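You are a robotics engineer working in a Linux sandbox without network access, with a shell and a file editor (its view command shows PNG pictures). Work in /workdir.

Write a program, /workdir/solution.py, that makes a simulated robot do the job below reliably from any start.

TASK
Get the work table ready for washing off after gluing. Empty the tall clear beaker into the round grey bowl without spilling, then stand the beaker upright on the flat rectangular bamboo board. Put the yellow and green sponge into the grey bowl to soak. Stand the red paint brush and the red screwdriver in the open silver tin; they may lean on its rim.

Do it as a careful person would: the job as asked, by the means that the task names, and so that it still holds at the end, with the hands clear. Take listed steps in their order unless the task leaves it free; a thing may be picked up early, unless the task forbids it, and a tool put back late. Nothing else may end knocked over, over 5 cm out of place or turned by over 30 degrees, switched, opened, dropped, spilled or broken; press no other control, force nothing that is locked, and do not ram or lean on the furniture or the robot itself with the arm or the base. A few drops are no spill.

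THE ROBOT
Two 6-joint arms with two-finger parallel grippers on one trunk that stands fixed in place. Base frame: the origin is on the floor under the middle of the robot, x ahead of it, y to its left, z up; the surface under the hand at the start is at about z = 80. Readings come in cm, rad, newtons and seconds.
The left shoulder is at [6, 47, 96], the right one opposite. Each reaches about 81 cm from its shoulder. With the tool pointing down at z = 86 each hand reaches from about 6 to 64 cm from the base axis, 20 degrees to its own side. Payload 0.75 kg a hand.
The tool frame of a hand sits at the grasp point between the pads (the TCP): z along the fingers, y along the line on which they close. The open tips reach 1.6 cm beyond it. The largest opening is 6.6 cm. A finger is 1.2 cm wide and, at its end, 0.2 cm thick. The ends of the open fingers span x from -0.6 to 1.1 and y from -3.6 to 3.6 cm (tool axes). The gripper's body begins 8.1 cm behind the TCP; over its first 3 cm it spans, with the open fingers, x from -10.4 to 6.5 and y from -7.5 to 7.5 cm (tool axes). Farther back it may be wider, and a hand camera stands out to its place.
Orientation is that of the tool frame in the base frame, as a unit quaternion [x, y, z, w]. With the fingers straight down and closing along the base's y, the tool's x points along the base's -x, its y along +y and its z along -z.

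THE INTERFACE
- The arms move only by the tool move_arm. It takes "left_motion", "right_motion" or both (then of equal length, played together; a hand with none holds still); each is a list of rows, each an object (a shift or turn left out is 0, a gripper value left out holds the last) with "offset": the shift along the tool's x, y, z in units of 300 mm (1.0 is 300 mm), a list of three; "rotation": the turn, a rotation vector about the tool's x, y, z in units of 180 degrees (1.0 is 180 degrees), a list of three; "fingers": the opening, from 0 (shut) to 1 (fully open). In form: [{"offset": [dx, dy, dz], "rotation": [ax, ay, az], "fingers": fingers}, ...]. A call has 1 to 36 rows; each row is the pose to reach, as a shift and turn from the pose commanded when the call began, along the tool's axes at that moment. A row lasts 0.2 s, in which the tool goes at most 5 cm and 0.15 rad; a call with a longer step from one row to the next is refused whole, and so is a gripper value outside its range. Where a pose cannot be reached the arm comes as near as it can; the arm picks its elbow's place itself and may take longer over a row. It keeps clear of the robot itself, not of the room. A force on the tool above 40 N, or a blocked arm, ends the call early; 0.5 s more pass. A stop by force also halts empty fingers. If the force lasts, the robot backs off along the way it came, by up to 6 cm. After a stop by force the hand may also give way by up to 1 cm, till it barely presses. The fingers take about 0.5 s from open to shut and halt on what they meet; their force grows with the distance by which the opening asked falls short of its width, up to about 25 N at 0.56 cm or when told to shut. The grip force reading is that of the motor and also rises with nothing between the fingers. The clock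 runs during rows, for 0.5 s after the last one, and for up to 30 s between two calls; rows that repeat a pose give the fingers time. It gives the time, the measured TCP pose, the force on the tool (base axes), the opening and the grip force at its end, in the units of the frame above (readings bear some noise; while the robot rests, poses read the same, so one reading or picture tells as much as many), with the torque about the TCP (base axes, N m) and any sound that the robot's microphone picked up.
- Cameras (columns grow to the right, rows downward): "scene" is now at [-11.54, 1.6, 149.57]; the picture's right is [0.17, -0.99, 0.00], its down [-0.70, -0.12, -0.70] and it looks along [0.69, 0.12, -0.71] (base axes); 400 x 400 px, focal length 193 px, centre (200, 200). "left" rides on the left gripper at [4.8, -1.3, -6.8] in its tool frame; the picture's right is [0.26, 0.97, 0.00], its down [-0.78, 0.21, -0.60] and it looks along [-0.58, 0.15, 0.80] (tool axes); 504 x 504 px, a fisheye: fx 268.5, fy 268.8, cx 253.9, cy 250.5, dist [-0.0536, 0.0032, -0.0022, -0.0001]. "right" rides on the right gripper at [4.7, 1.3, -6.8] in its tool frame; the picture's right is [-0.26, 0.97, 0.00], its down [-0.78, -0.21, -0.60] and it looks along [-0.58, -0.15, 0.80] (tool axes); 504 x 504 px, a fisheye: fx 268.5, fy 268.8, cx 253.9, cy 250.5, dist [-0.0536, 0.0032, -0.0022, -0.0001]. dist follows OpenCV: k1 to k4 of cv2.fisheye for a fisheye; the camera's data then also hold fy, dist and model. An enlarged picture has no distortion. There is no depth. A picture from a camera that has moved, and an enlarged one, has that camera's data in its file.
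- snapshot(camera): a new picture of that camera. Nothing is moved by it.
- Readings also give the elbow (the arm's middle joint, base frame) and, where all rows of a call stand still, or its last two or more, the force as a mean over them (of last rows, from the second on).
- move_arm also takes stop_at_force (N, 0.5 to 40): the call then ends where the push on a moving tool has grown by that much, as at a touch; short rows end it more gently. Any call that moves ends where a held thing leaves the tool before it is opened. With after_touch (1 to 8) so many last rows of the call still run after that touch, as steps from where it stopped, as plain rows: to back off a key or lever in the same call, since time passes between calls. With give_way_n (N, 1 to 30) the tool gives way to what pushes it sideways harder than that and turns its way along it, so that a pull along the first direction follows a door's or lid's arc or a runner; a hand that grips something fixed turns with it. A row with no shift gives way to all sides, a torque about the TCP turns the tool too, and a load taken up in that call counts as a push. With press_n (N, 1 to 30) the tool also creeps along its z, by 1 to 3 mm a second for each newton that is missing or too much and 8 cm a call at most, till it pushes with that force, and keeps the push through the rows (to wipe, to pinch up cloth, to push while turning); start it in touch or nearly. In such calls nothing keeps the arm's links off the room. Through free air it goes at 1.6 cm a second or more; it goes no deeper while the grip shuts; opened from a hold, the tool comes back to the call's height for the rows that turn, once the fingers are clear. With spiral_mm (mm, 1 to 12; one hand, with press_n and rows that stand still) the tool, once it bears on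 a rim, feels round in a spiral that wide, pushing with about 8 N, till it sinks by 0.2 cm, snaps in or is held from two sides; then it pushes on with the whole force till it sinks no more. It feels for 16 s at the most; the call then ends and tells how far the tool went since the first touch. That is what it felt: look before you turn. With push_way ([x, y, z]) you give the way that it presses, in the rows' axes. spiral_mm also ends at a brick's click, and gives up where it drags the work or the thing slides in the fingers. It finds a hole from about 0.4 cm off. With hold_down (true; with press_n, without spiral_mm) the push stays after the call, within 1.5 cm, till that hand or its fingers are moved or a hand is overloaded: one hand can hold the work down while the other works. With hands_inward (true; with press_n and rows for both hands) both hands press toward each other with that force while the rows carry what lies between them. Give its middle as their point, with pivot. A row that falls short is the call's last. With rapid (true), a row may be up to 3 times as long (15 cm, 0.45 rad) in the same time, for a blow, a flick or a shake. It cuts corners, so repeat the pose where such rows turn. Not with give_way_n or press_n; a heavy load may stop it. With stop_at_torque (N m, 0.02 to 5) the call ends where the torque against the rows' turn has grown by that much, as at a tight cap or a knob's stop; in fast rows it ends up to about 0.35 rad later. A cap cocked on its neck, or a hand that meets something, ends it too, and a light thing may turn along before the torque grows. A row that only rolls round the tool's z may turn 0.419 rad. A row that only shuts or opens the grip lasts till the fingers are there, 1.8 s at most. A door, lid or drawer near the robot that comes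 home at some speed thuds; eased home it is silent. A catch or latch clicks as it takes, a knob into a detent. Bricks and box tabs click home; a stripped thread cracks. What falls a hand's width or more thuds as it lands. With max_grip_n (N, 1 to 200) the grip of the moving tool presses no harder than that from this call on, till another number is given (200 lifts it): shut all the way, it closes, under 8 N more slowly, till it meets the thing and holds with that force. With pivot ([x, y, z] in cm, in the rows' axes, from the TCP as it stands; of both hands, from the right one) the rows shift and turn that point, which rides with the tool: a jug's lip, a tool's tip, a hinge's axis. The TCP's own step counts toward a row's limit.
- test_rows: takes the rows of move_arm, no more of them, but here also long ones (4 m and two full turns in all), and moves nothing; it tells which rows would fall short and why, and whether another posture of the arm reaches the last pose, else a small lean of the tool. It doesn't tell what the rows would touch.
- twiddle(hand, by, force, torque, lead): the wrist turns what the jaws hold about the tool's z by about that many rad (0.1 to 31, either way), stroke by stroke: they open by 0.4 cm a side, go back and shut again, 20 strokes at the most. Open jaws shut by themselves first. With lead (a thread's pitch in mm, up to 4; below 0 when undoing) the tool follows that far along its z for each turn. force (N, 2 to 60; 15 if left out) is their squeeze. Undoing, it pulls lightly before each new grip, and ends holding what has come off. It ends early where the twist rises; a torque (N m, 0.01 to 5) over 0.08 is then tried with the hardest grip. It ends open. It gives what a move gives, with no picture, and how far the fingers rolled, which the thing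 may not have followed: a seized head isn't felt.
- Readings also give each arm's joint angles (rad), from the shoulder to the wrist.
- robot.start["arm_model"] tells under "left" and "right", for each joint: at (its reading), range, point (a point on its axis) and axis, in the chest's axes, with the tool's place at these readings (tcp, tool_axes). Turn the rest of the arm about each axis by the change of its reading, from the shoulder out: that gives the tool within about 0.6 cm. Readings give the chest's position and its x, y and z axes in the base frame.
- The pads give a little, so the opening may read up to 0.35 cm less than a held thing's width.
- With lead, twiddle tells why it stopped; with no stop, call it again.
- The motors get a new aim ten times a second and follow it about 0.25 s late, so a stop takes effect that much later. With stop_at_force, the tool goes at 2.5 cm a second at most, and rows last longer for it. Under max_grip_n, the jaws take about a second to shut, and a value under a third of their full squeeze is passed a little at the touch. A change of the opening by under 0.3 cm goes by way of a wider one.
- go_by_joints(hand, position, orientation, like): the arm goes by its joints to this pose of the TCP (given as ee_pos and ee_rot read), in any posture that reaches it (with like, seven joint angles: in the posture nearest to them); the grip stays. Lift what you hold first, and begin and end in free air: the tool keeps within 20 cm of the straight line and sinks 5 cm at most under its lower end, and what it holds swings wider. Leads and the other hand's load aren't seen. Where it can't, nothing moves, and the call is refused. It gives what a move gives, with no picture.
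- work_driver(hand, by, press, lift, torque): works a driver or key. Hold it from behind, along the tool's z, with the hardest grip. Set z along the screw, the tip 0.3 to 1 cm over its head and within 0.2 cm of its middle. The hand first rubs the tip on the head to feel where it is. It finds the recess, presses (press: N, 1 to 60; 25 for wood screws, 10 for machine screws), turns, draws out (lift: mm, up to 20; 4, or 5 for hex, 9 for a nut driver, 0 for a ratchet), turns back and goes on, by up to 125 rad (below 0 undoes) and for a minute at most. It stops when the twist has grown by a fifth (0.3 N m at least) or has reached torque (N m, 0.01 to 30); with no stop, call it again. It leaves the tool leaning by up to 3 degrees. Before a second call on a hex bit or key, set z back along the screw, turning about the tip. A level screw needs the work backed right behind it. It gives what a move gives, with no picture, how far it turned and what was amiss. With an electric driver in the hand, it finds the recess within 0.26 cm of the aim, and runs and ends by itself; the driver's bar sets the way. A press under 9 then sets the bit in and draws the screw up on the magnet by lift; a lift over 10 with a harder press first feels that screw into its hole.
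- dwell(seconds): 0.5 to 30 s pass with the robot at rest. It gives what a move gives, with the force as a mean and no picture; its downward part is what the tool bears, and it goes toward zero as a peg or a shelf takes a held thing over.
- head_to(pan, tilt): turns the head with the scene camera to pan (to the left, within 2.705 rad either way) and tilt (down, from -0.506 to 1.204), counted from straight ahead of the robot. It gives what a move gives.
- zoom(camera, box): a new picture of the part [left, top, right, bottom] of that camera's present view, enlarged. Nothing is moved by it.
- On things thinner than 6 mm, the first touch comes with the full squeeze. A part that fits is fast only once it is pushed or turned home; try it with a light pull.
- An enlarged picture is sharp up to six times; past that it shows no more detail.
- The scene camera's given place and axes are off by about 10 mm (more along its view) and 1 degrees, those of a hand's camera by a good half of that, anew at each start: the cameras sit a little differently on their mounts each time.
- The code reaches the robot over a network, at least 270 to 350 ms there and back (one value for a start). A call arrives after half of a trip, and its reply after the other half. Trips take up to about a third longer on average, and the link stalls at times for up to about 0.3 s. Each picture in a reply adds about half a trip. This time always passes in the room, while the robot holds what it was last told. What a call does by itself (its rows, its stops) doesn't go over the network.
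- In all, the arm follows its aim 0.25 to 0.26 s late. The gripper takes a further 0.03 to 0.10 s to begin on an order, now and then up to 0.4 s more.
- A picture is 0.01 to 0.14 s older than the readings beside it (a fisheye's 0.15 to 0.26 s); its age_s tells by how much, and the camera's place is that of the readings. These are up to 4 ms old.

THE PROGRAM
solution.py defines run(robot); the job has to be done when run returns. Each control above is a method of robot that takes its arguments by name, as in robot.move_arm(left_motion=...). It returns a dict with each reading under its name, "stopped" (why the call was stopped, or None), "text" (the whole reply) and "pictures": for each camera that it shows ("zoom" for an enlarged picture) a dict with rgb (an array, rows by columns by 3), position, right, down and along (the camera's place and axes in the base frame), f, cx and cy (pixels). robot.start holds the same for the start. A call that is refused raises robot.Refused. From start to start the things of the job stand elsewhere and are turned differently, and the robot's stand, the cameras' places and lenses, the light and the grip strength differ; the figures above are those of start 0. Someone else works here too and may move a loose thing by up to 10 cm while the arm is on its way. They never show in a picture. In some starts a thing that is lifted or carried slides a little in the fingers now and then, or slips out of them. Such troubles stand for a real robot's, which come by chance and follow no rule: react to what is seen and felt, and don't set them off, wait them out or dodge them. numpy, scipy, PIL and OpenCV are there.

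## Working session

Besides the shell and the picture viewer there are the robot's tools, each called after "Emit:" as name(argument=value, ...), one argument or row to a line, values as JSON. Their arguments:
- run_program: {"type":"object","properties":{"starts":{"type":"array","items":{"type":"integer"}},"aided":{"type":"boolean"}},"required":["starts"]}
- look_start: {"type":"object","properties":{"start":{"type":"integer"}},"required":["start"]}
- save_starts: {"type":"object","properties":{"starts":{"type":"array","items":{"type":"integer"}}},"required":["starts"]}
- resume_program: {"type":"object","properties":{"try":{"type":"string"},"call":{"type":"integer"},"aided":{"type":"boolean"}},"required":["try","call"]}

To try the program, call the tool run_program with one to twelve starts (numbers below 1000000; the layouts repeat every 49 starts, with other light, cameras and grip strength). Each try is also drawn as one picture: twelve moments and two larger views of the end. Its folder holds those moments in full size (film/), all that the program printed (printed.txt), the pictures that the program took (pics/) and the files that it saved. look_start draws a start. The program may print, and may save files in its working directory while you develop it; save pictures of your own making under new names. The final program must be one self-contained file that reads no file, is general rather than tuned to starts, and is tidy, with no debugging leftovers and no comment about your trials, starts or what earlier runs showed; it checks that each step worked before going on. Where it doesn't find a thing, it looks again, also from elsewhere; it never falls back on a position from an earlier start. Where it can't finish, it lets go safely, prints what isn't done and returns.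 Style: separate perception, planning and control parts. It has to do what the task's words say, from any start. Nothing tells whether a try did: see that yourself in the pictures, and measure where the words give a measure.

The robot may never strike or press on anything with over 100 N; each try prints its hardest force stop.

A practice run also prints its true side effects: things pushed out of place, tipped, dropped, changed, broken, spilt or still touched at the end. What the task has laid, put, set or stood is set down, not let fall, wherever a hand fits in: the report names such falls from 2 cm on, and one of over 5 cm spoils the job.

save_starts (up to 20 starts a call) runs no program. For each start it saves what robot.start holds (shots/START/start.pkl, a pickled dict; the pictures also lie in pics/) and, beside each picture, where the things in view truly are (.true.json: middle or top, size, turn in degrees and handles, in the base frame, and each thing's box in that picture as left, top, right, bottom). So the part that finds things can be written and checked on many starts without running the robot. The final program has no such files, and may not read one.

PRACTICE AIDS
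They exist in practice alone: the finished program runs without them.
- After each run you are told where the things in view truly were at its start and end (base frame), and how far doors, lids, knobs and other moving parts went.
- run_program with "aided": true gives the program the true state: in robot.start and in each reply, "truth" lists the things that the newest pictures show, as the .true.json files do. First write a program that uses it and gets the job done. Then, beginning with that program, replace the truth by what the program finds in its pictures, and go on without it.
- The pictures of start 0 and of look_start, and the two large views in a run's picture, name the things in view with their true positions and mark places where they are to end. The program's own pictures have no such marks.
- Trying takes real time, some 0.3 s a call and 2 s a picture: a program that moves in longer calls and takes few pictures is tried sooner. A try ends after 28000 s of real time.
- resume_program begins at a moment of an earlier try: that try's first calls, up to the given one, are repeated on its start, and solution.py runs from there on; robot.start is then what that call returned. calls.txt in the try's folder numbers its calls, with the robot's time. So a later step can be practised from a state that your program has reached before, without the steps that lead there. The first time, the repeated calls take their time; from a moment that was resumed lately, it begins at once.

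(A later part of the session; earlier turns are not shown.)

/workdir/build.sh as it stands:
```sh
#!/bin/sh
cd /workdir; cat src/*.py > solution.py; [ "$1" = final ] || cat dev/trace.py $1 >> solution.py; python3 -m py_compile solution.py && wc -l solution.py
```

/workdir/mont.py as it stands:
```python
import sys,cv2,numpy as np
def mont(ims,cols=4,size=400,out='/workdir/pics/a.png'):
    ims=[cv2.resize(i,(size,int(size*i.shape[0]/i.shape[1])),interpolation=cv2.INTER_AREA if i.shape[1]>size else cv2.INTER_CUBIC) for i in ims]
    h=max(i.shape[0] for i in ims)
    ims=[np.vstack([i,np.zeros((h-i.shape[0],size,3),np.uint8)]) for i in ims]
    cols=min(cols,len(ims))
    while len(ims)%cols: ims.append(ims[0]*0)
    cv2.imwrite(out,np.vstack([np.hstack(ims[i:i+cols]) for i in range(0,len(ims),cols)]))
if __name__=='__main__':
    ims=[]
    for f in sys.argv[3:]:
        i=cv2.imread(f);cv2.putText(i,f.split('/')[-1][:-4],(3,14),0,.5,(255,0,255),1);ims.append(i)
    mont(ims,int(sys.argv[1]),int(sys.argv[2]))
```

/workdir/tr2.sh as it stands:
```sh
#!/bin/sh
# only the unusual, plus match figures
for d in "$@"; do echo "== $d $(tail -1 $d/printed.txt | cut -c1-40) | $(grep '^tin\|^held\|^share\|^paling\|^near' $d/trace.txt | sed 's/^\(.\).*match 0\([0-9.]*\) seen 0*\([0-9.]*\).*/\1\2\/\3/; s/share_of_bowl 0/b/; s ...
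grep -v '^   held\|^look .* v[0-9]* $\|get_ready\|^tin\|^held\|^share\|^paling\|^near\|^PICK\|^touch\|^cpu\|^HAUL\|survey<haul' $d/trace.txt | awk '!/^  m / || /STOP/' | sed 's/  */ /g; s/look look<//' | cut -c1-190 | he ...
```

Emit:
run_program(
  starts=[312],
)

```text
start 312: the program crashed; ended at 283 s after 163 calls; force stops 0; side effects: glue brush is still touched; picture: runs/043_start312/film.png
truly, at the start (base frame, cm): tall plastic beaker middle [36.3, 18.2, 86.0], turned -107.0 degrees; grey water bowl middle [55.0, 25.0, 83.0], turned -90.0 degrees; bamboo panel middle [45.7, 42.4, 80.9], turned 7.0 degrees; sponge middle [40.6, 4.5, 81.6]; paint brush middle [36.5, -4.9, 80.6], turned -4.0 degrees; brush tin middle [53.0, -11.4, 84.2], turned -116.0 degrees; red screwdriver middle [45.8, -25.5, 81.1], turned 102.0 degrees; maple glue block middle [62.0, 5.0, 81.6], turned 0.0 degrees
truly, at the end (base frame, cm): tall plastic beaker middle [45.9, 43.1, 87.9], turned -65.0 degrees; grey water bowl middle [56.0, 25.5, 83.0], turned -90.0 degrees; bamboo panel middle [45.7, 42.4, 80.9], turned 7.0 degrees; sponge middle [56.8, 26.0, 82.0]; paint brush middle [53.8, -11.5, 99.3], turned -138.0 degrees; brush tin middle [53.0, -11.4, 84.2], turned -116.0 degrees; red screwdriver middle [45.8, -25.5, 81.1], turned 102.0 degrees; sanding block middle [64.5, -15.0, 81.5], turned -114.0 degrees; bamboo glue block middle [66.0, -2.5, 81.6], turned -62.0 degrees; maple glue block middle [62.0, 5.0, 81.6], turned 0.0 degrees; short walnut brace middle [65.0, -27.0, 81.5], turned -74.0 degrees; glue dish middle [78.0, 5.0, 81.7], turned -90.0 degrees; green trigger clamp release button middle [73.7, 18.1, 81.4], slid to -0.0 (shut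 0.0, open 0.5); green trigger clamp jaw middle [73.2, 24.3, 81.4], slid to 12.0 (shut 0.0, open 15.0); green trigger clamp trigger middle [78.4, 20.1, 81.3], turned to -0.0 degrees (shut 0.0, open 22.0); green trigger clamp middle [68.5, 29.0, 81.7], turned -90.0 degrees
truly, parts that move: front parallel clamp handle turns from -2880 (shut) to 2880 (open) degrees: 0 at the start, 0 to 0 on the way, 0 at the end; long trigger clamp jaw slides from 0 (shut) to 610 (open) mm: 444.8 at the start, 444.8 to 444.8 on the way, 444.8 at the end; green trigger clamp jaw slides from 0 (shut) to 150 (open) mm: 120 at the start, 120 to 120 on the way, 120 at the end; green trigger clamp trigger turns from 0 (shut) to 22 (open) degrees: -0 at the start, -0 to -0 on the way, -0 at the end; green trigger clamp release button slides from 0 (shut) to 5 (open) mm: -0 at the start, -0 to -0 on the way, -0 at the end; front parallel clamp release button slides from 0 (shut) to 5 (open) mm: -0 at the start, -0 to -0 on the way, -0 at the end
Traceback (most recent call last):
  File "solution.py", line 1820, in run
    _run(_Spy(robot)); _say("cpu", round(_time.process_time()))
    ~~~~^^^^^^^^^^^^^
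  File "solution.py", line 1750, in run
    Job(robot).run()
    ~~~~~~~~~~~~~~^^
  File "solution.py", line 1739, in run
    if self.attempt(steps[0][1]):
       ~~~~~~~~~~~~^^^^^^^^^^^^^
  File "solution.py", line 1718, in attempt
    action()
    ~~~~~~^^
  File "solution.py", line 1734, in <lambda>
    ("stand the paint brush in the tin", lambda: self.put_away(BRUSH, self.stand_tool)),
                                                 ~~~~~~~~~~~~~^^^^^^^^^^^^^^^^^^^^^^^^
  File "solution.py", line 1688, in put_away
    handle(name)
    ~~~~~~^^^^^^
  File "solution.py", line 1678, in stand_tool
    seen = sight_held(self.tin_views(name, 12), arm.load, arm.tcp, arm.axes)
                      ~~~~~~~~~~~~~~^^^^^^^^^^
  File "solution.py", line 1452, in tin_views
    views += self.eyes.side_views(self.watcher, tin.middle + 8 * UP, tin, 115)
             ~~~~~~~~~~~~~~~~~~~~^^^^^^^^^^^^^^^^^^^^^^^^^^^^^^^^^^^^^^^^^^^^^
TypeError: Eyes.side_views() takes 4 positional arguments but 5 were given
```

```bash
cd /workdir; sed -i 's/tin.middle + 8 \* UP, tin, 115)/tin.middle + 8 * UP, tin)/' src/h_job.py; ./build.sh; ./tr2.sh runs/043_*
```

```text
1827 solution.py
== runs/043_start312 TypeError: Eyes.side_views() takes 4 pos | p.45 n.96/.70 n.98/.68 share_of_bowl 1.0 share_of_bowl 1.0    m l 282
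look search_by_hand<need<take v25 [('beaker', [36.1, 18.7, 86.0], 0), ('bowl', [56.4, 25.9, 83.0], 0)]
look search_by_hand<need<take v35 [('board', [45.7, 43.3, 81.0], 5)]
weak screwdriver v57 0.36 0.78
unmoved<pick_up v57 [('screwdriver', None)]
unmoved<pick_up v58 [('screwdriver', [47.0, -31.2, 81.1], -77)]
unmoved<bring v62 [('screwdriver', [45.8, -25.6, 81.1], 102)]
```

Emit:
run_program(
  starts=[312,2032,2033,2034,2035,2037,2038,2039,2041,2043],
)

```text
start 312: the program ran to its end; ended at 614 s after 491 calls; force stops 0; side effects: none; picture: runs/044_start312/film.png
truly, at the start (base frame, cm): tall plastic beaker middle [36.3, 18.2, 86.0], turned -107.0 degrees; grey water bowl middle [55.0, 25.0, 83.0], turned -90.0 degrees; bamboo panel middle [45.7, 42.4, 80.9], turned 7.0 degrees; sponge middle [40.6, 4.5, 81.6]; paint brush middle [36.5, -4.9, 80.6], turned -4.0 degrees; brush tin middle [53.0, -11.4, 84.2], turned -116.0 degrees; red screwdriver middle [45.8, -25.5, 81.1], turned 102.0 degrees; maple glue block middle [62.0, 5.0, 81.6], turned 0.0 degrees
truly, at the end (base frame, cm): tall plastic beaker middle [46.1, 42.1, 87.9], turned -67.0 degrees; grey water bowl middle [55.8, 25.5, 83.0], turned -88.0 degrees; bamboo panel middle [45.7, 42.4, 80.9], turned 7.0 degrees; sponge middle [56.4, 26.2, 82.0]; paint brush middle [54.8, -10.3, 87.4], turned -147.0 degrees; brush tin middle [53.1, -11.4, 84.2], turned -116.0 degrees; red screwdriver middle [45.8, -25.5, 81.1], turned 102.0 degrees; long trigger clamp jaw middle [26.3, 77.9, 107.8], slid to 44.48 (shut 0.0, open 61.0); front parallel clamp handle middle [31.3, 67.7, 84.4], turned to 0.0 degrees (shut -2880.0, open 2880.0)
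truly, parts that move: front parallel clamp handle turns from -2880 (shut) to 2880 (open) degrees: 0 at the start, 0 to 0 on the way, 0 at the end; long trigger clamp jaw slides from 0 (shut) to 610 (open) mm: 444.8 at the start, 444.8 to 444.8 on the way, 444.8 at the end; green trigger clamp jaw slides from 0 (shut) to 150 (open) mm: 120 at the start, 120 to 120 on the way, 120 at the end; green trigger clamp trigger turns from 0 (shut) to 22 (open) degrees: -0 at the start, -0 to -0 on the way, -0 at the end; green trigger clamp release button slides from 0 (shut) to 5 (open) mm: -0 at the start, -0 to -0 on the way, -0 at the end
Trouble: the paint brush is not seen at the tin.
Trouble: not found: the paint brush.
Trouble: not found: the paint brush.
Trouble: not found: the paint brush.
Trouble: not found: the paint brush.
Not done: stand the paint brush in the tin; stand the screwdriver in the tin; see that everything has stayed in place.

start 2032: the program ran to its end; ended at 326 s after 171 calls; force stops 0; side effects: none; picture: runs/044_start2032/film.png
truly, at the start (base frame, cm): tall plastic beaker middle [38.8, 15.9, 86.0], turned -91.0 degrees; grey water bowl middle [60.0, 20.0, 83.0], turned -90.0 degrees; bamboo panel middle [43.8, 39.6, 80.9], turned 177.0 degrees; sponge middle [45.8, 2.6, 81.6]; paint brush middle [45.4, -19.1, 80.6], turned 39.0 degrees; brush tin middle [58.0, -14.0, 84.2], turned -90.0 degrees; grey sander stand middle [76.8, 171.6, 37.5], turned -90.0 degrees; red screwdriver middle [39.3, -33.0, 81.1], turned -135.0 degrees
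truly, at the end (base frame, cm): tall plastic beaker middle [43.9, 38.4, 87.9], turned -46.0 degrees; grey water bowl middle [60.0, 20.0, 83.0], turned -90.0 degrees; bamboo panel middle [43.8, 39.6, 80.9], turned 177.0 degrees; sponge middle [59.7, 20.0, 82.0]; paint brush middle [59.9, -12.2, 88.0], turned -138.0 degrees; brush tin middle [58.1, -13.9, 84.2], turned -90.0 degrees; grey sander stand middle [76.8, 171.6, 37.5], turned -90.0 degrees; red screwdriver middle [58.3, -14.2, 86.6], turned -136.0 degrees; long trigger clamp jaw middle [31.3, 72.9, 107.8], slid to 44.48 (shut 0.0, open 61.0); front parallel clamp handle middle [36.3, 62.7, 84.4], turned to 0.0 degrees (shut -2880.0, open 2880.0); side parallel clamp jaw middle [27.0, 72.4, 88.6], slid to 62.63 (shut 0.0, open 66.0)
truly, parts that move: long trigger clamp jaw slides from 0 (shut) to 610 (open) mm: 444.8 at the start, 444.8 to 444.8 on the way, 444.8 at the end; front parallel clamp handle turns from -2880 (shut) to 2880 (open) degrees: 0 at the start, 0 to 0 on the way, 0 at the end; side parallel clamp release button slides from 0 (shut) to 5 (open) mm: -0 at the start, -0 to -0 on the way, -0 at the end; front parallel clamp release button slides from 0 (shut) to 5 (open) mm: -0 at the start, -0 to -0 on the way, -0 at the end; side parallel clamp jaw slides from 0 (shut) to 660 (open) mm: 626.3 at the start, 626.3 to 626.3 on the way, 626.3 at the end; green trigger clamp jaw slides from 0 (shut) to 150 (open) mm: 120 at the start, 120 to 120 on the way, 120 at the end; green trigger clamp trigger turns from 0 (shut) to 22 (open) degrees: -0 at the start, -0 to -0 on the way, -0 at the end; green trigger clamp release button slides from 0 (shut) to 5 (open) mm: -0 at the start, -0 to -0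 on the way, -0 at the end
The job is done.

start 2033: the program ran to its end; ended at 318 s after 172 calls; force stops 0; side effects: none; picture: runs/044_start2033/film.png
truly, at the start (base frame, cm): tall plastic beaker middle [35.1, 18.8, 86.0], turned 68.0 degrees; grey water bowl middle [55.0, 25.0, 83.0], turned -90.0 degrees; bamboo panel middle [35.4, 36.3, 80.9], turned 88.0 degrees; sponge middle [49.9, 8.5, 81.6]; paint brush middle [46.2, -17.3, 80.6], turned 11.0 degrees; brush tin middle [45.6, -7.4, 84.2], turned -140.0 degrees; red screwdriver middle [54.6, -36.1, 81.1], turned -71.0 degrees
truly, at the end (base frame, cm): tall plastic beaker middle [34.7, 35.6, 87.9], turned 97.0 degrees; grey water bowl middle [55.0, 25.5, 83.0], turned -91.0 degrees; bamboo panel middle [35.4, 36.3, 80.9], turned 88.0 degrees; sponge middle [55.1, 26.1, 82.0]; paint brush middle [47.7, -5.1, 87.6], turned -132.0 degrees; brush tin middle [46.3, -6.8, 84.2], turned -136.0 degrees; red screwdriver middle [46.4, -7.6, 86.7], turned -147.0 degrees; front parallel clamp handle middle [31.3, 67.7, 84.4], turned to 0.0 degrees (shut -2880.0, open 2880.0)
truly, parts that move: long trigger clamp jaw slides from 0 (shut) to 610 (open) mm: 444.8 at the start, 444.8 to 444.8 on the way, 444.8 at the end; front parallel clamp handle turns from -2880 (shut) to 2880 (open) degrees: 0 at the start, 0 to 0 on the way, 0 at the end; green trigger clamp jaw slides from 0 (shut) to 150 (open) mm: 120 at the start, 120 to 120 on the way, 120 at the end; green trigger clamp trigger turns from 0 (shut) to 22 (open) degrees: -0 at the start, -0 to -0 on the way, -0 at the end; green trigger clamp release button slides from 0 (shut) to 5 (open) mm: -0 at the start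, -0 to -0 on the way, -0 at the end; front parallel clamp release button slides from 0 (shut) to 5 (open) mm: -0 at the start, -0 to -0 on the way, -0 at the end; front parallel clamp jaw slides from 0 (shut) to 600 (open) mm: 444.9 at the start, 444.9 to 444.9 on the way, 444.9 at the end; vice jaw slides from 0 (shut) to 80 (open) mm: -0 at the start, -0 to -0 on the way, -0 at the end
The job is done.

start 2034: the program ran to its end; ended at 337 s after 170 calls; force stops 0; side effects: none; picture: runs/044_start2034/film.png
truly, at the start (base frame, cm): tall plastic beaker middle [39.9, 26.4, 86.0], turned 61.0 degrees; grey water bowl middle [55.0, 30.0, 83.0], turned -90.0 degrees; bamboo panel middle [43.0, 45.0, 80.9], turned 0.0 degrees; sponge middle [33.7, 11.4, 81.6]; paint brush middle [42.4, -4.8, 80.6], turned -18.0 degrees; brush tin middle [50.6, 6.3, 84.2], turned -161.0 degrees; red screwdriver middle [48.7, -18.3, 81.1], turned -59.0 degrees; maple glue block middle [62.0, 10.0, 81.6], turned 0.0 degrees
truly, at the end (base frame, cm): tall plastic beaker middle [43.4, 45.1, 87.9], turned 87.0 degrees; grey water bowl middle [55.0, 30.0, 83.0], turned -90.0 degrees; bamboo panel middle [43.0, 45.0, 80.9], turned 0.0 degrees; sponge middle [54.8, 28.9, 82.3]; paint brush middle [52.0, 8.4, 87.9], turned -127.0 degrees; brush tin middle [50.6, 6.4, 84.2], turned -161.0 degrees; red screwdriver middle [50.1, 6.7, 86.5], turned -115.0 degrees
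truly, parts that move: green trigger clamp jaw slides from 0 (shut) to 150 (open) mm: 120 at the start, 120 to 120 on the way, 120 at the end; green trigger clamp trigger turns from 0 (shut) to 22 (open) degrees: -0 at the start, -0 to -0 on the way, -0 at the end; green trigger clamp release button slides from 0 (shut) to 5 (open) mm: -0 at the start, -0 to -0 on the way, -0 at the end; front parallel clamp handle turns from -2880 (shut) to 2880 (open) degrees: 0 at the start, 0 to 0 on the way, 0 at the end; front parallel clamp release button slides from 0 (shut) to 5 (open) mm: -0 at the start, -0 to -0 on the way, -0 at the end
The job is done.

start 2035: the program ran to its end; ended at 353 s after 181 calls; force stops 0; side effects: none; picture: runs/044_start2035/film.png
truly, at the start (base frame, cm): tall plastic beaker middle [35.4, 16.0, 86.0], turned -111.0 degrees; grey water bowl middle [55.0, 30.0, 83.0], turned -90.0 degrees; bamboo panel middle [43.0, 45.0, 80.9], turned 0.0 degrees; sponge middle [50.1, 11.3, 81.6]; paint brush middle [36.0, -11.6, 80.6], turned 118.0 degrees; brush tin middle [53.6, -1.3, 84.2], turned -7.0 degrees; red screwdriver middle [51.5, -24.7, 81.1], turned 129.0 degrees; maple glue block middle [62.0, 10.0, 81.6], turned 0.0 degrees
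truly, at the end (base frame, cm): tall plastic beaker middle [43.2, 45.1, 87.9], turned -67.0 degrees; grey water bowl middle [55.0, 30.0, 83.0], turned -90.0 degrees; bamboo panel middle [43.0, 45.0, 80.9], turned 0.0 degrees; sponge middle [55.2, 29.8, 82.0]; paint brush middle [56.4, 0.7, 87.9], turned -142.0 degrees; brush tin middle [54.4, -0.7, 84.2], turned -6.0 degrees; red screwdriver middle [54.4, -1.0, 86.5], turned -139.0 degrees
truly, parts that move: green trigger clamp jaw slides from 0 (shut) to 150 (open) mm: 120 at the start, 120 to 120 on the way, 120 at the end; green trigger clamp trigger turns from 0 (shut) to 22 (open) degrees: -0 at the start, -0 to -0 on the way, -0 at the end; green trigger clamp release button slides from 0 (shut) to 5 (open) mm: -0 at the start, -0 to -0 on the way, -0 at the end; front parallel clamp handle turns from -2880 (shut) to 2880 (open) degrees: 0 at the start, 0 to 0 on the way, 0 at the end; front parallel clamp release button slides from 0 (shut) to 5 (open) mm: -0 at the start, -0 to -0 on the way, -0 at the end; vice jaw slides from 0 (shut) to 80 (open) mm: -0 at the start, -0 to -0 on the way, -0 at the end; drill switch turns from -12 (shut) to 12 (open) degrees: -12 at the start, -12 to -12 on the way, -12 at the end
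The job is done.

start 2037: the program ran to its end; ended at 325 s after 170 calls; force stops 0; side effects: none; picture: runs/044_start2037/film.png
truly, at the start (base frame, cm): tall plastic beaker middle [35.9, 29.7, 86.0], turned -15.0 degrees; grey water bowl middle [55.0, 30.0, 83.0], turned -90.0 degrees; bamboo panel middle [44.0, 49.1, 80.9], turned -155.0 degrees; sponge middle [46.6, 1.2, 81.6]; paint brush middle [33.8, 0.2, 80.6], turned 67.0 degrees; brush tin middle [51.7, -13.0, 84.2], turned -133.0 degrees; red screwdriver middle [43.3, -27.2, 81.1], turned 169.0 degrees; maple glue block middle [62.0, 10.0, 81.6], turned 0.0 degrees
truly, at the end (base frame, cm): tall plastic beaker middle [43.8, 48.3, 87.9], turned 19.0 degrees; grey water bowl middle [54.9, 30.3, 83.0], turned -91.0 degrees; bamboo panel middle [44.0, 49.1, 80.9], turned -155.0 degrees; sponge middle [55.4, 30.3, 82.0]; paint brush middle [54.3, -11.0, 87.9], turned -139.0 degrees; brush tin middle [52.4, -12.5, 84.2], turned -132.0 degrees; red screwdriver middle [52.9, -13.4, 86.5], turned -159.0 degrees
truly, parts that move: green trigger clamp jaw slides from 0 (shut) to 150 (open) mm: 120 at the start, 120 to 120 on the way, 120 at the end; green trigger clamp trigger turns from 0 (shut) to 22 (open) degrees: -0 at the start, -0 to -0 on the way, -0 at the end; green trigger clamp release button slides from 0 (shut) to 5 (open) mm: -0 at the start, -0 to -0 on the way, -0 at the end; front parallel clamp handle turns from -2880 (shut) to 2880 (open) degrees: 0 at the start, 0 to 0 on the way, 0 at the end; front parallel clamp release button slides from 0 (shut) to 5 (open) mm: -0 at the start, -0 to -0 on the way, -0 at the end; vice jaw slides from 0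 (shut) to 80 (open) mm: -0 at the start, -0 to -0 on the way, -0 at the end
The job is done.

start 2038: the program ran to its end; ended at 456 s after 249 calls; force stops 3, the hardest at 51 N; side effects: none; picture: runs/044_start2038/film.png
truly, at the start (base frame, cm): tall plastic beaker middle [34.1, 16.2, 86.0], turned -174.0 degrees; grey water bowl middle [55.0, 20.0, 83.0], turned -90.0 degrees; bamboo panel middle [38.8, 37.5, 80.9], turned 93.0 degrees; sponge middle [40.9, 3.3, 81.6]; paint brush middle [36.2, -28.8, 80.6], turned -56.0 degrees; brush tin middle [51.3, -12.3, 84.2], turned -43.0 degrees; red screwdriver middle [52.9, -44.3, 81.1], turned -55.0 degrees; short walnut brace middle [65.0, -32.0, 81.5], turned -74.0 degrees; blue shop rag middle [70.1, -49.3, 80.1], its own corners [[58.3, -40.7, 80.1], [60.9, -60.0, 80.1], [80.4, -57.5, 80.2], [77.9, -38.3, 80.2]], 100% lying open; maple glue block middle [62.0, 0.0, 81.6], turned 0.0 degrees
truly, at the end (base frame, cm): tall plastic beaker middle [38.9, 37.9, 87.9], turned -158.0 degrees; grey water bowl middle [55.0, 20.0, 83.0], turned -90.0 degrees; bamboo panel middle [38.8, 37.5, 80.9], turned 93.0 degrees; sponge middle [54.6, 18.9, 82.0]; paint brush middle [54.4, -11.4, 87.9], turned -164.0 degrees; brush tin middle [52.1, -12.2, 84.2], turned -42.0 degrees; red screwdriver middle [51.7, -11.5, 86.5], turned -137.0 degrees; front parallel clamp handle middle [31.4, 62.7, 84.4], turned to 0.0 degrees (shut -2880.0, open 2880.0); front parallel clamp release button middle [26.1, 67.4, 84.4], slid to -0.0 (shut 0.0, open 0.5); side parallel clamp jaw middle [22.1, 72.3, 88.6], slid to 62.63 (shut 0.0, open 66.0)
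truly, parts that move: front parallel clamp handle turns from -2880 (shut) to 2880 (open) degrees: 0 at the start, 0 to 0 on the way, 0 at the end; front parallel clamp release button slides from 0 (shut) to 5 (open) mm: -0 at the start, -0 to -0 on the way, -0 at the end; side parallel clamp jaw slides from 0 (shut) to 660 (open) mm: 626.3 at the start, 626.3 to 626.3 on the way, 626.3 at the end; green trigger clamp jaw slides from 0 (shut) to 150 (open) mm: 120 at the start, 120 to 120 on the way, 120 at the end; green trigger clamp trigger turns from 0 (shut) to 22 (open) degrees: -0 at the start, -0 to -0 on the way, -0 at the end; green trigger clamp release button slides from 0 (shut) to 5 (open) mm: -0 at the start, -0 to -0 on the way, -0 at the end; front parallel clamp jaw slides from 0 (shut) to 600 (open) mm: 444.8 at the start, 444.8 to 444.8 on the way, 444.8 at the end; vice jaw slides from 0 (shut) to 80 (open) mm: -0 at the start, -0 to -0 on the way, -0 at the end
Trouble: the right arm stopped in row 1 (right hand): the force on the tool passed its limit at 47 N (the readings are from after the stop); the commanded pose is now the measured one.
Trouble: the right arm stopped in row 1 (right hand): the force on the tool passed its limit at 46 N (the readings are from after the stop); the commanded pose is now the measured one.
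Trouble: the right arm stopped in row 1 (right hand): the force on the tool passed its limit at 51 N (the readings are from after the stop); the commanded pose is now the measured one.
The job is done.

start 2039: the program ran to its end; ended at 311 s after 170 calls; force stops 0; side effects: none; picture: runs/044_start2039/film.png
truly, at the start (base frame, cm): tall plastic beaker middle [38.7, 30.7, 86.0], turned 172.0 degrees; grey water bowl middle [55.0, 30.0, 83.0], turned -90.0 degrees; bamboo panel middle [43.0, 45.0, 80.9], turned 0.0 degrees; sponge middle [43.6, 12.2, 81.6]; paint brush middle [37.2, -12.6, 80.6], turned 69.0 degrees; brush tin middle [49.7, -2.0, 84.2], turned 52.0 degrees; red screwdriver middle [42.6, -25.7, 81.1], turned 170.0 degrees
truly, at the end (base frame, cm): tall plastic beaker middle [43.0, 45.0, 87.9], turned -170.0 degrees; grey water bowl middle [55.0, 30.0, 83.0], turned -90.0 degrees; bamboo panel middle [43.0, 45.0, 80.9], turned 0.0 degrees; sponge middle [55.2, 30.1, 82.0]; paint brush middle [51.3, -0.3, 87.7], turned -132.0 degrees; brush tin middle [49.8, -1.9, 84.2], turned 53.0 degrees; red screwdriver middle [49.9, -2.6, 86.7], turned -132.0 degrees
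truly, parts that move: green trigger clamp jaw slides from 0 (shut) to 150 (open) mm: 120 at the start, 120 to 120 on the way, 120 at the end; green trigger clamp trigger turns from 0 (shut) to 22 (open) degrees: -0 at the start, -0 to -0 on the way, -0 at the end; green trigger clamp release button slides from 0 (shut) to 5 (open) mm: -0 at the start, -0 to -0 on the way, -0 at the end; front parallel clamp handle turns from -2880 (shut) to 2880 (open) degrees: 0 at the start, 0 to 0 on the way, 0 at the end; front parallel clamp release button slides from 0 (shut) to 5 (open) mm: -0 at the start, -0 to -0 on the way, -0 at the end
The job is done.

start 2041: the program ran to its end; ended at 318 s after 169 calls; force stops 0; side effects: none; picture: runs/044_start2041/film.png
truly, at the start (base frame, cm): tall plastic beaker middle [34.0, 30.1, 86.0], turned 15.0 degrees; grey water bowl middle [55.0, 30.0, 83.0], turned -90.0 degrees; bamboo panel middle [43.1, 49.3, 80.9], turned 13.0 degrees; sponge middle [39.3, 10.6, 81.6]; paint brush middle [39.8, -5.7, 80.6], turned -74.0 degrees; brush tin middle [50.4, -6.6, 84.2], turned 29.0 degrees; grey sander stand middle [71.8, 181.6, 37.5], turned -90.0 degrees; red screwdriver middle [52.3, -38.3, 81.1], turned -89.0 degrees
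truly, at the end (base frame, cm): tall plastic beaker middle [43.2, 49.2, 87.9], turned 43.0 degrees; grey water bowl middle [55.0, 30.0, 83.0], turned -90.0 degrees; bamboo panel middle [43.1, 49.3, 80.9], turned 13.0 degrees; sponge middle [54.7, 28.9, 82.0]; paint brush middle [52.4, -4.5, 87.9], turned -131.0 degrees; brush tin middle [50.7, -6.3, 84.2], turned 29.0 degrees; red screwdriver middle [51.2, -6.9, 86.5], turned -140.0 degrees
truly, parts that move: long trigger clamp trigger turns from 0 (shut) to 22 (open) degrees: -0 at the start, -0 to -0 on the way, -0 at the end; green trigger clamp jaw slides from 0 (shut) to 150 (open) mm: 120 at the start, 120 to 120 on the way, 120 at the end; green trigger clamp trigger turns from 0 (shut) to 22 (open) degrees: -0 at the start, -0 to -0 on the way, -0 at the end; green trigger clamp release button slides from 0 (shut) to 5 (open) mm: -0 at the start, -0 to -0 on the way, -0 at the end; front parallel clamp handle turns from -2880 (shut) to 2880 (open) degrees: 0 at the start, 0 to 0 on the way, 0 at the end; front parallel clamp release button slides from 0 (shut) to 5 (open) mm: -0 at the start, -0 to -0 on the way, -0 at the end; vice jaw slides from 0 (shut) to 80 (open) mm: -0 at the start, -0 to -0 on the way, -0 at the end
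The job is done.

start 2043: the program ran to its end; ended at 627 s after 338 calls; force stops 0; side effects: spilled 34 ml or g; something was spilt; picture: runs/044_start2043/film.png
truly, at the start (base frame, cm): tall plastic beaker middle [38.8, 1.1, 86.0], turned 96.0 degrees; grey water bowl middle [60.0, 10.0, 83.0], turned -90.0 degrees; bamboo panel middle [50.3, 29.5, 80.9], turned -30.0 degrees; sponge middle [54.9, -4.4, 81.6]; paint brush middle [42.1, -18.6, 80.6], turned 1.0 degrees; brush tin middle [57.6, -31.3, 84.2], turned 131.0 degrees; red screwdriver middle [41.9, -38.5, 81.1], turned 170.0 degrees
truly, at the end (base frame, cm): tall plastic beaker middle [51.2, 29.8, 87.9], turned -89.0 degrees; grey water bowl middle [60.0, 10.4, 83.0], turned -91.0 degrees; bamboo panel middle [50.3, 29.5, 80.9], turned -30.0 degrees; sponge middle [60.5, 10.1, 82.0]; paint brush middle [60.8, -30.9, 87.6], turned -170.0 degrees; brush tin middle [58.7, -31.4, 84.2], turned 128.0 degrees; grey sander stand middle [76.7, 161.6, 37.5], turned -90.0 degrees; red screwdriver middle [58.2, -30.3, 86.5], turned -146.0 degrees; long trigger clamp release button middle [31.3, 56.7, 108.1], slid to -0.0 (shut 0.0, open 0.5); long trigger clamp trigger middle [31.3, 58.7, 112.8], turned to -0.0 degrees (shut 0.0, open 22.0); long trigger clamp jaw middle [31.3, 62.9, 107.8], slid to 44.48 (shut 0.0, open 61.0); side parallel clamp release button middle [21.8, 61.5, 88.6], slid to -0.0 (shut 0.0, open 0.5); front parallel clamp handle middle [36.3, 52.7, 84.4], turned to 0.0 degrees (shut -2880.0, open 2880.0); side parallel clamp jaw middle [27.0, 62.4, 88.6], slid to 62.63 (shut 0.0, open 66.0); front parallel clamp release button middle [31.0, 57.4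, 84.4], slid to -0.0 (shut 0.0, open 0.5); short trigger clamp middle [28.4, 71.6, 84.3], turned -54.0 degrees
truly, parts that move: long trigger clamp release button slides from 0 (shut) to 5 (open) mm: -0 at the start, -0 to -0 on the way, -0 at the end; long trigger clamp trigger turns from 0 (shut) to 22 (open) degrees: -0 at the start, -0 to -0 on the way, -0 at the end; long trigger clamp jaw slides from 0 (shut) to 610 (open) mm: 444.8 at the start, 444.8 to 444.8 on the way, 444.8 at the end; side parallel clamp release button slides from 0 (shut) to 5 (open) mm: -0 at the start, -0 to -0 on the way, -0 at the end; front parallel clamp handle turns from -2880 (shut) to 2880 (open) degrees: 0 at the start, 0 to 0 on the way, 0 at the end; side parallel clamp jaw slides from 0 (shut) to 660 (open) mm: 626.3 at the start, 626.3 to 626.3 on the way, 626.3 at the end; front parallel clamp release button slides from 0 (shut) to 5 (open) mm: -0 at the start, -0 to -0 on the way, -0 at the end; side parallel clamp handle turns from -2880 (shut) to 2880 (open) degrees: -0 at the start, -0 to -0 on the way, -0 at the end
Trouble: the screwdriver is not seen at the tin.
Trouble: the screwdriver is not seen at the tin.
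Trouble: there is no free grip on the screwdriver.
Trouble: there is no free grip on the screwdriver.
Trouble: there is no free grip on the screwdriver.
Not done: stand the screwdriver in the tin; see that everything has stayed in place.
```

```bash
cd /workdir; ./tr2.sh runs/044_*
```

```text
== runs/044_start2032 The job is done. | p.48 n.93/.68 n.91/.73 n.92/.74 share_of_bowl 1.0 share_of_bowl 1.0 h.58/.78 t.87/.54 h.73/.77 t.82/.52 t.79/.47 share_of_bowl 1.0 p.48  cpu 22
== runs/044_start2033 The job is done. | p.47 n.98/.77 n.97/.78 share_of_bowl 1.0 share_of_bowl 1.0 h.70/.67 t.78/.60 h.85/.63 t.94/.56 t.77/.53 share_of_bowl 1.0 p.47  cpu 16
== runs/044_start2034 The job is done. | p.52 n.97/.95 n.98/.87 share_of_bowl 1.0 share_of_bowl 1.0 h.64/.84 t.79/.62 h.69/.66 t.80/.57 t.79/.46 share_of_bowl 1.0 p.51  cpu 16
== runs/044_start2035 The job is done. | p.52 n.98/.87 n.97/.90 share_of_bowl 1.0 share_of_bowl 1.0 h.80/.72 t.80/.54 h.88/.68 t.80/.46 t.72/.44 share_of_bowl 1.0 p.51  cpu 18
== runs/044_start2037 The job is done. | p.53 n.97/.87 share_of_bowl 1.0 b.99 h.74/.87 t.80/.53 h.85/.74 t.56/.58 t.67/.37 share_of_bowl 1.0 p.5  cpu 19
== runs/044_start2038 The job is done. | p.49 n.96/.93 share_of_bowl 1.0 share_of_bowl 1.0 h.80/.66 t.84/.55 h.86/.69 t.84/.44 t.77/.41 share_of_bowl 1.0 p.49  cpu 20
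unmoved<pick_up v21 [('paint brush', None)]
survey<search_by_head v22 [('paint brush', [36.8, -35.3, 80.6], -59)]
 m r 196.9 grip<pick_up<take [ 34.1 -31. 81.5] err [-0.42 -0.25 0.06] F [-3. -1. -2.] w 2.58 1.6 sp 32.7 STOP stopped in row 1 (right hand): the force on the tool passed 
TROUBLE the right arm stopped in row 1 (right hand): the force on the tool passed its limit at 47 N (the readings are from after the stop); the commanded pose is now the measured one
survey<recover v29 [('paint brush', [36.8, -35.4, 80.6], -54)]
 m r 232.2 grip<pick_up<take [ 33.9 -31.2 81.5] err [-0.54 -0.15 0.04] F [-0. 0. 4.] w 2.21 33.6 sp 32.2 STOP stopped in row 1 (right hand): the force on the tool passed 
TROUBLE the right arm stopped in row 1 (right hand): the force on the tool passed its limit at 46 N (the readings are from after the stop); the commanded pose is now the measured one
survey<recover v36 [('paint brush', [36.9, -35.4, 80.6], -51)]
 m r 267.4 grip<pick_up<take [ 33.7 -31.5 81.5] err [-0.57 -0.43 0.06] F [-2. -1. -1.] w 2.21 32.7 sp 32.0 STOP stopped in row 1 (right hand): the force on the tool passed 
TROUBLE the right arm stopped in row 1 (right hand): the force on the tool passed its limit at 51 N (the readings are from after the stop); the commanded pose is now the measured one
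survey<recover v43 [('paint brush', [37.0, -35.6, 80.6], -46)]
== runs/044_start2039 The job is done. | p.49 n.98/.81 n.98/.81 share_of_bowl 1.0 share_of_bowl 1.0 h.66/.93 t.83/.55 h.69/.74 t.76/.55 t.81/.48 share_of_bowl 1.0 p.49  cpu 14
== runs/044_start2041 The job is done. | p.51 n.98/.95 share_of_bowl 1.0 share_of_bowl 1.0 h.82/.70 t.86/.52 h.89/.64 t.79/.59 t.78/.41 share_of_bowl 1.0 p.49  cpu 14
== runs/044_start2043 Not done: stand the screwdriver in the t | p.45 n.91/.67 share_of_bowl 1.0 b.99 h.64/.84 t.82/.57 h.94/.59 t.10/.12 t.11/.13 t.28/.06 h.57/.56 t.80/.13 t.75/.11  cpu 92
weak paint brush v31 0.00 0.48
unmoved<pick_up v31 [('paint brush', None)]
survey<search_by_head v32 [('paint brush', [42.4, -26.3, 80.6], -11)]
TROUBLE the screwdriver is not seen at the tin
survey<recover v63 [('screwdriver', [52.3, -17.0, 81.1], -117)]
in_place<confirm v78 [('tin', None)]
survey<search_by_head v79 [('tin', [58.6, -31.3, 84.2], 0)]
TROUBLE the screwdriver is not seen at the tin
look search_by_hand<need<take v124 [('screwdriver', [75.0, -27.6, 81.1], -11)]
TROUBLE there is no free grip on the screwdriver
TROUBLE there is no free grip on the screwdriver
TROUBLE there is no free grip on the screwdriver
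== runs/044_start312 Not done: stand the paint brush in the t | p.43 n.96/.71 share_of_bowl 1.0 share_of_bowl 1.0 h.71/.83 t.25/.73 t.25/.73  cpu 53
look search_by_hand<need<take v25 [('bowl', [56.4, 26.0, 83.0], 0), ('beaker', [36.4, 18.6, 86.0], 0)]
look search_by_hand<need<take v35 [('board', [46.0, 42.7, 81.0], 7)]
weak screwdriver v56 0.35 0.76
unmoved<pick_up v56 [('screwdriver', None)]
unmoved<pick_up v57 [('screwdriver', [47.1, -31.2, 81.1], -76)]
weak screwdriver v59 0.50 0.48
unmoved<bring v61 [('screwdriver', [45.9, -25.7, 81.1], 101)]
weak tin v66 0.66 0.46
weak tin v67 0.48 0.61
in_place<confirm v67 [('tin', None)]
weak screwdriver v68 0.43 1.00
survey<search_by_head v68 [('screwdriver', [45.7, -25.2, 81.1], 102)]
```

```bash
cd /workdir; sed -n 1,40p runs/044_start2043/trace.txt | sed 's/  */ /g' | cut -c1-200; python3 mont.py 4 380 runs/044_start2043/v0[5-9]* runs/044_start2043/v1[0-2]*
```

```text
look look<survey<get_ready v01 [('beaker', [39.1, 1.1, 86.0], 0), ('tin', [57.5, -31.3, 84.2], 0), ('screwdriver', [41.7, -38.6, 81.1], 169), ('paint brush', [41.9, -18.6, 80.6], 1), ('bowl', [60.1, 1
PICK beaker left cost 0.8 lean [-0. -0.]
 m l 13.8 move<travel<pick_up [ 35.7 6.5 100.5] err [-0.13 -0.25 0.18] F [-13. 20. -7.] w 4.0 0.1 sp 55.9 
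look look<unmoved<pick_up v05 
 m l 16.1 move<pick_up<take [37. 4.7 95.3] err [-0.08 -0.45 0.29] F [-5. 8. 2.] w 4.0 0.1 sp 56.0 
look look<unmoved<pick_up v06 
 m l 19.6 move<shift<pick_up [37. 4.7 89.5] err [-0.31 -0.22 -0.11] F [ 2. -4. 6.] w 4.0 0.0 sp 54.1 
look look<stayed<pick_up v07 
 m l 22.7 grip<pick_up<take [37. 4.7 89.5] err [-0.31 -0.18 -0.48] F [-0. -0. 4.] w 0.38 32.8 sp 54.0 
 m l 23.9 grip<pick_up<take [37. 4.7 89.5] err [-0.31 -0.18 -0.49] F [-0. 0. 4.] w 0.38 33.1 sp 54.0 
 m l 27.2 move<shift<pick_up [36.5 5.4 95.3] err [-0.13 -0.2 0.1 ] F [ 4. -7. -8.] w 0.38 33.3 sp 55.1 
 m l 29.2 move<pick_up<take [ 35.7 6.5 100.5] err [-0.1 -0.17 0.08] F [ 4. -4. -6.] w 0.38 32.9 sp 55.8 
 m l 37.3 move<travel<bring [ 51.8 9.6 103.9] err [-0.12 0.09 -0.16] F [ 18. -15. 2.] w 0.38 32.7 sp 55.1 
 m l 41.4 move<travel<bring [ 58.4 11.2 102.2] err [-0.11 0.21 -0.68] F [-6. 3. 2.] w 0.38 33.6 sp 54.8 
look look<unmoved<bring v08 
 m l 45.8 move<empty_beaker [64.3 7.1 99.3] err [-0.12 0.37 -1.11] F [-17. 13. -0.] w 0.38 32.9 sp 54.9 
look look<unmoved<empty_beaker v09 
 m l 54.5 move<empty_beaker [64. 7.3 98.8] err [0.09 0.3 0.19] F [ 21. -14. -8.] w 0.35 32.9 sp 50.4 
 m l 61.8 move<empty_beaker [ 60.9 9.5 101. ] err [ 0.21 0.34 -0.24] F [ 5. -3. 5.] w 0.3 33.1 sp 47.7 
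 m l 64.6 empty_beaker [ 60.9 9.5 101. ] err [ 0.21 0.38 -0.37] F [ 2. -2. 4.] w 0.3 32.6 sp 47.6 
 m l 71.4 move<empty_beaker [ 58.4 11.2 102.2] err [0.29 0.15 0.99] F [12. -8. -3.] w 0.27 33.0 sp 55.1 
 m l 76.3 move<travel<bring [ 50.2 27.2 102.4] err [ 0.14 -0.16 0.55] F [0. 0. 4.] w 0.27 32.8 sp 55.2 
look look<unmoved<bring v10 
 m l 80.0 move<shift<let_go [52.6 26.3 96.4] err [-0.16 -0.03 -0.14] F [-3. -0. 4.] w 0.24 32.8 sp 54.8 
 m l 81.8 move<shift<let_go [52.9 26.1 93.9] err [-0.06 -0.05 -0.13] F [ 3. -2. 7.] w 0.24 32.7 sp 54.3 
 m l 83.3 move<shift<let_go [52.9 26.1 92.6] err [ 0. -0.06 -0.18] F [ 4. -2. 6.] w 0.24 33.2 sp 54.0 
look look<stayed<let_go v11 
 m l 85.1 move<shift<touch_down [52.9 26.1 92.4] err [-0.02 -0.06 -0.16] F [ 5. -2. 6.] w 0.24 32.8 sp 53.9 
 m l 86.3 move<shift<touch_down [52.9 26.1 92. ] err [-0.02 -0.02 -0.14] F [ 4. -3. 6.] w 0.24 32.8 sp 53.8 
 m l 87.5 move<shift<touch_down [52.9 26.1 91.8] err [-0.01 -0.03 -0.11] F [ 5. -1. 6.] w 0.24 33.1 sp 53.7 
 m l 88.7 move<shift<touch_down [52.9 26.1 91.4] err [-0.04 -0.04 -0.1 ] F [ 4. -3. 6.] w 0.24 32.7 sp 53.6 
 m l 90.0 move<shift<touch_down [52.9 26.1 91.1] err [ 0.01 -0.04 -0.01] F [ 6. -3. 9.] w 0.24 33.1 sp 53.6 
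 m l 91.2 move<shift<touch_down [52.9 26.1 90.8] err [ 0.05 -0.08 0.24] F [ 4. -3. 10.] w 0.24 33.4 sp 53.6 
 m l 92.4 move<shift<touch_down [52.9 26.1 90.5] err [ 0.12 -0.15 0.42] F [ 8. -4. 12.] w 0.27 32.5 sp 53.5 
 m l 93.6 ease_off<touch_down<let_go [52.9 26.1 90.9] err [ 0.11 -0.14 0.08] F [ 1. -0. 6.] w 0.27 33.3 sp 53.4 
touch 90.95 81.35
 m l 95.5 open<let_go<stand_beaker [52.9 26.1 90.9] err [ 0.12 -0.12 0.07] F [10. -4. 2.] w 1.05 0.1 sp 53.4 
 m l 97.5 open<let_go<stand_beaker [52.9 26.1 90.9] err [ 0.13 -0.1 0.05] F [10. -4. 2.] w 3.97 0.0 sp 53.4 
 m l 101.4 move<stand_beaker<put_away [ 50.2 27.2 102.4] err [-0.03 -0.04 0.69] F [-2. 2. -8.] w 3.97 0.0 sp 55.2 
look look<in_place<confirm v12 
```

View /workdir/pics/a.png

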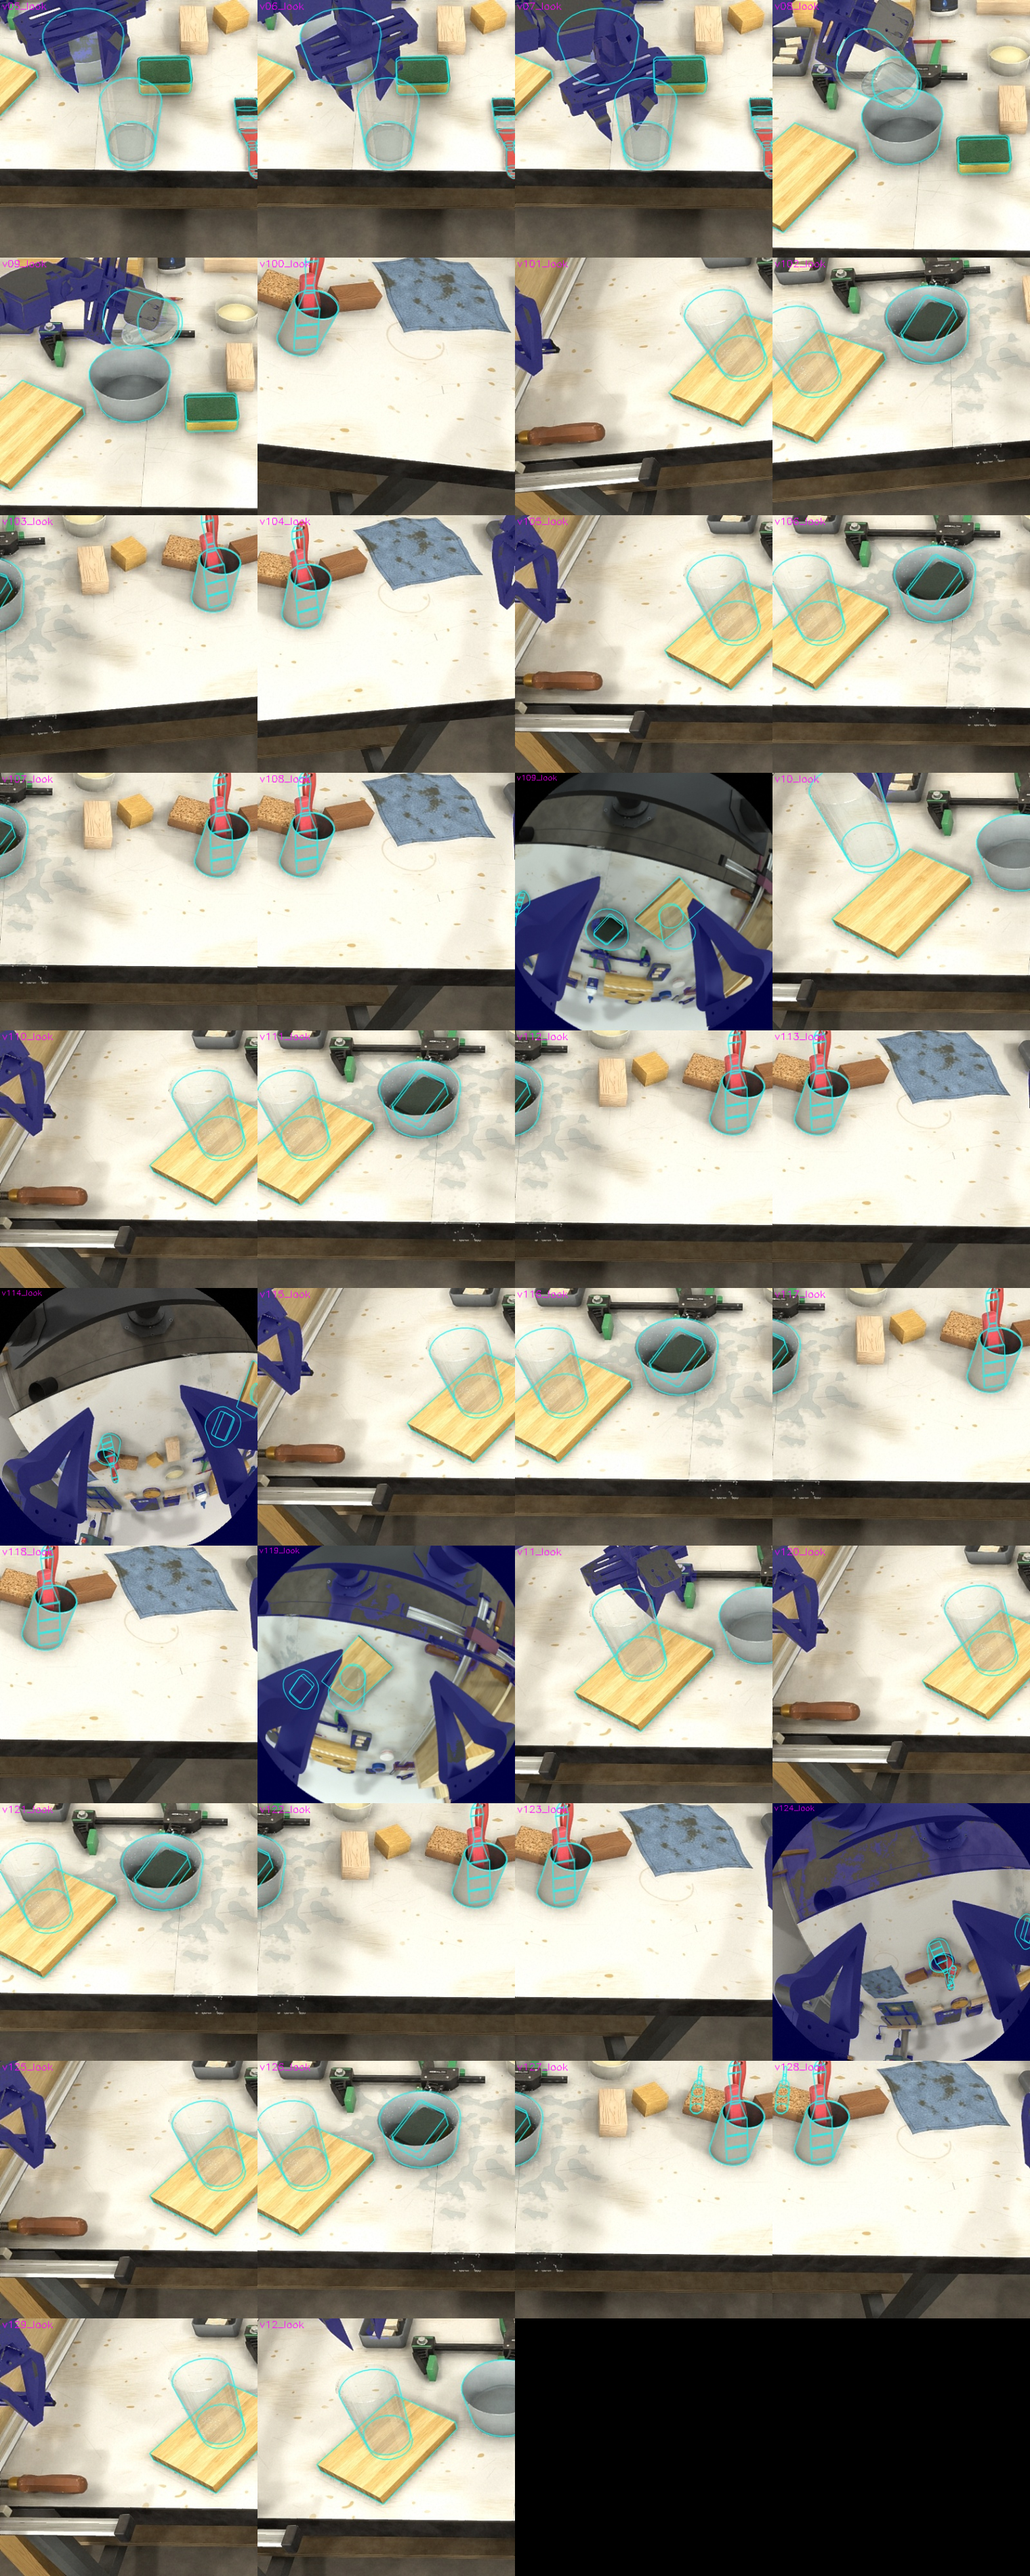

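```bash
cd /workdir; ls runs/044_start2043/film; python3 mont.py 3 420 runs/044_start2043/v08_* runs/044_start2043/v09_* runs/044_start2043/v102_*; grep -n "" runs/044_start2043/calls.txt | sed -n 18,32p
```

```text
00_0s.png
01_20s.png
02_54s.png
03_77s.png
04_101s.png
05_180s.png
06_246s.png
07_308s.png
08_388s.png
09_456s.png
10_566s.png
11_627s.png
18:18 23.9 s move_arm
19:19 27.2 s move_arm
20:20 29.2 s move_arm
21:21 37.3 s move_arm
22:22 41.4 s move_arm
23:23 41.7 s zoom
24:24 45.8 s move_arm
25:25 46.1 s zoom
26:26 54.5 s move_arm
27:27 61.8 s move_arm
28:28 64.6 s move_arm
29:29 71.4 s move_arm
30:30 76.3 s move_arm
31:31 76.7 s zoom
32:32 80.0 s move_arm
```

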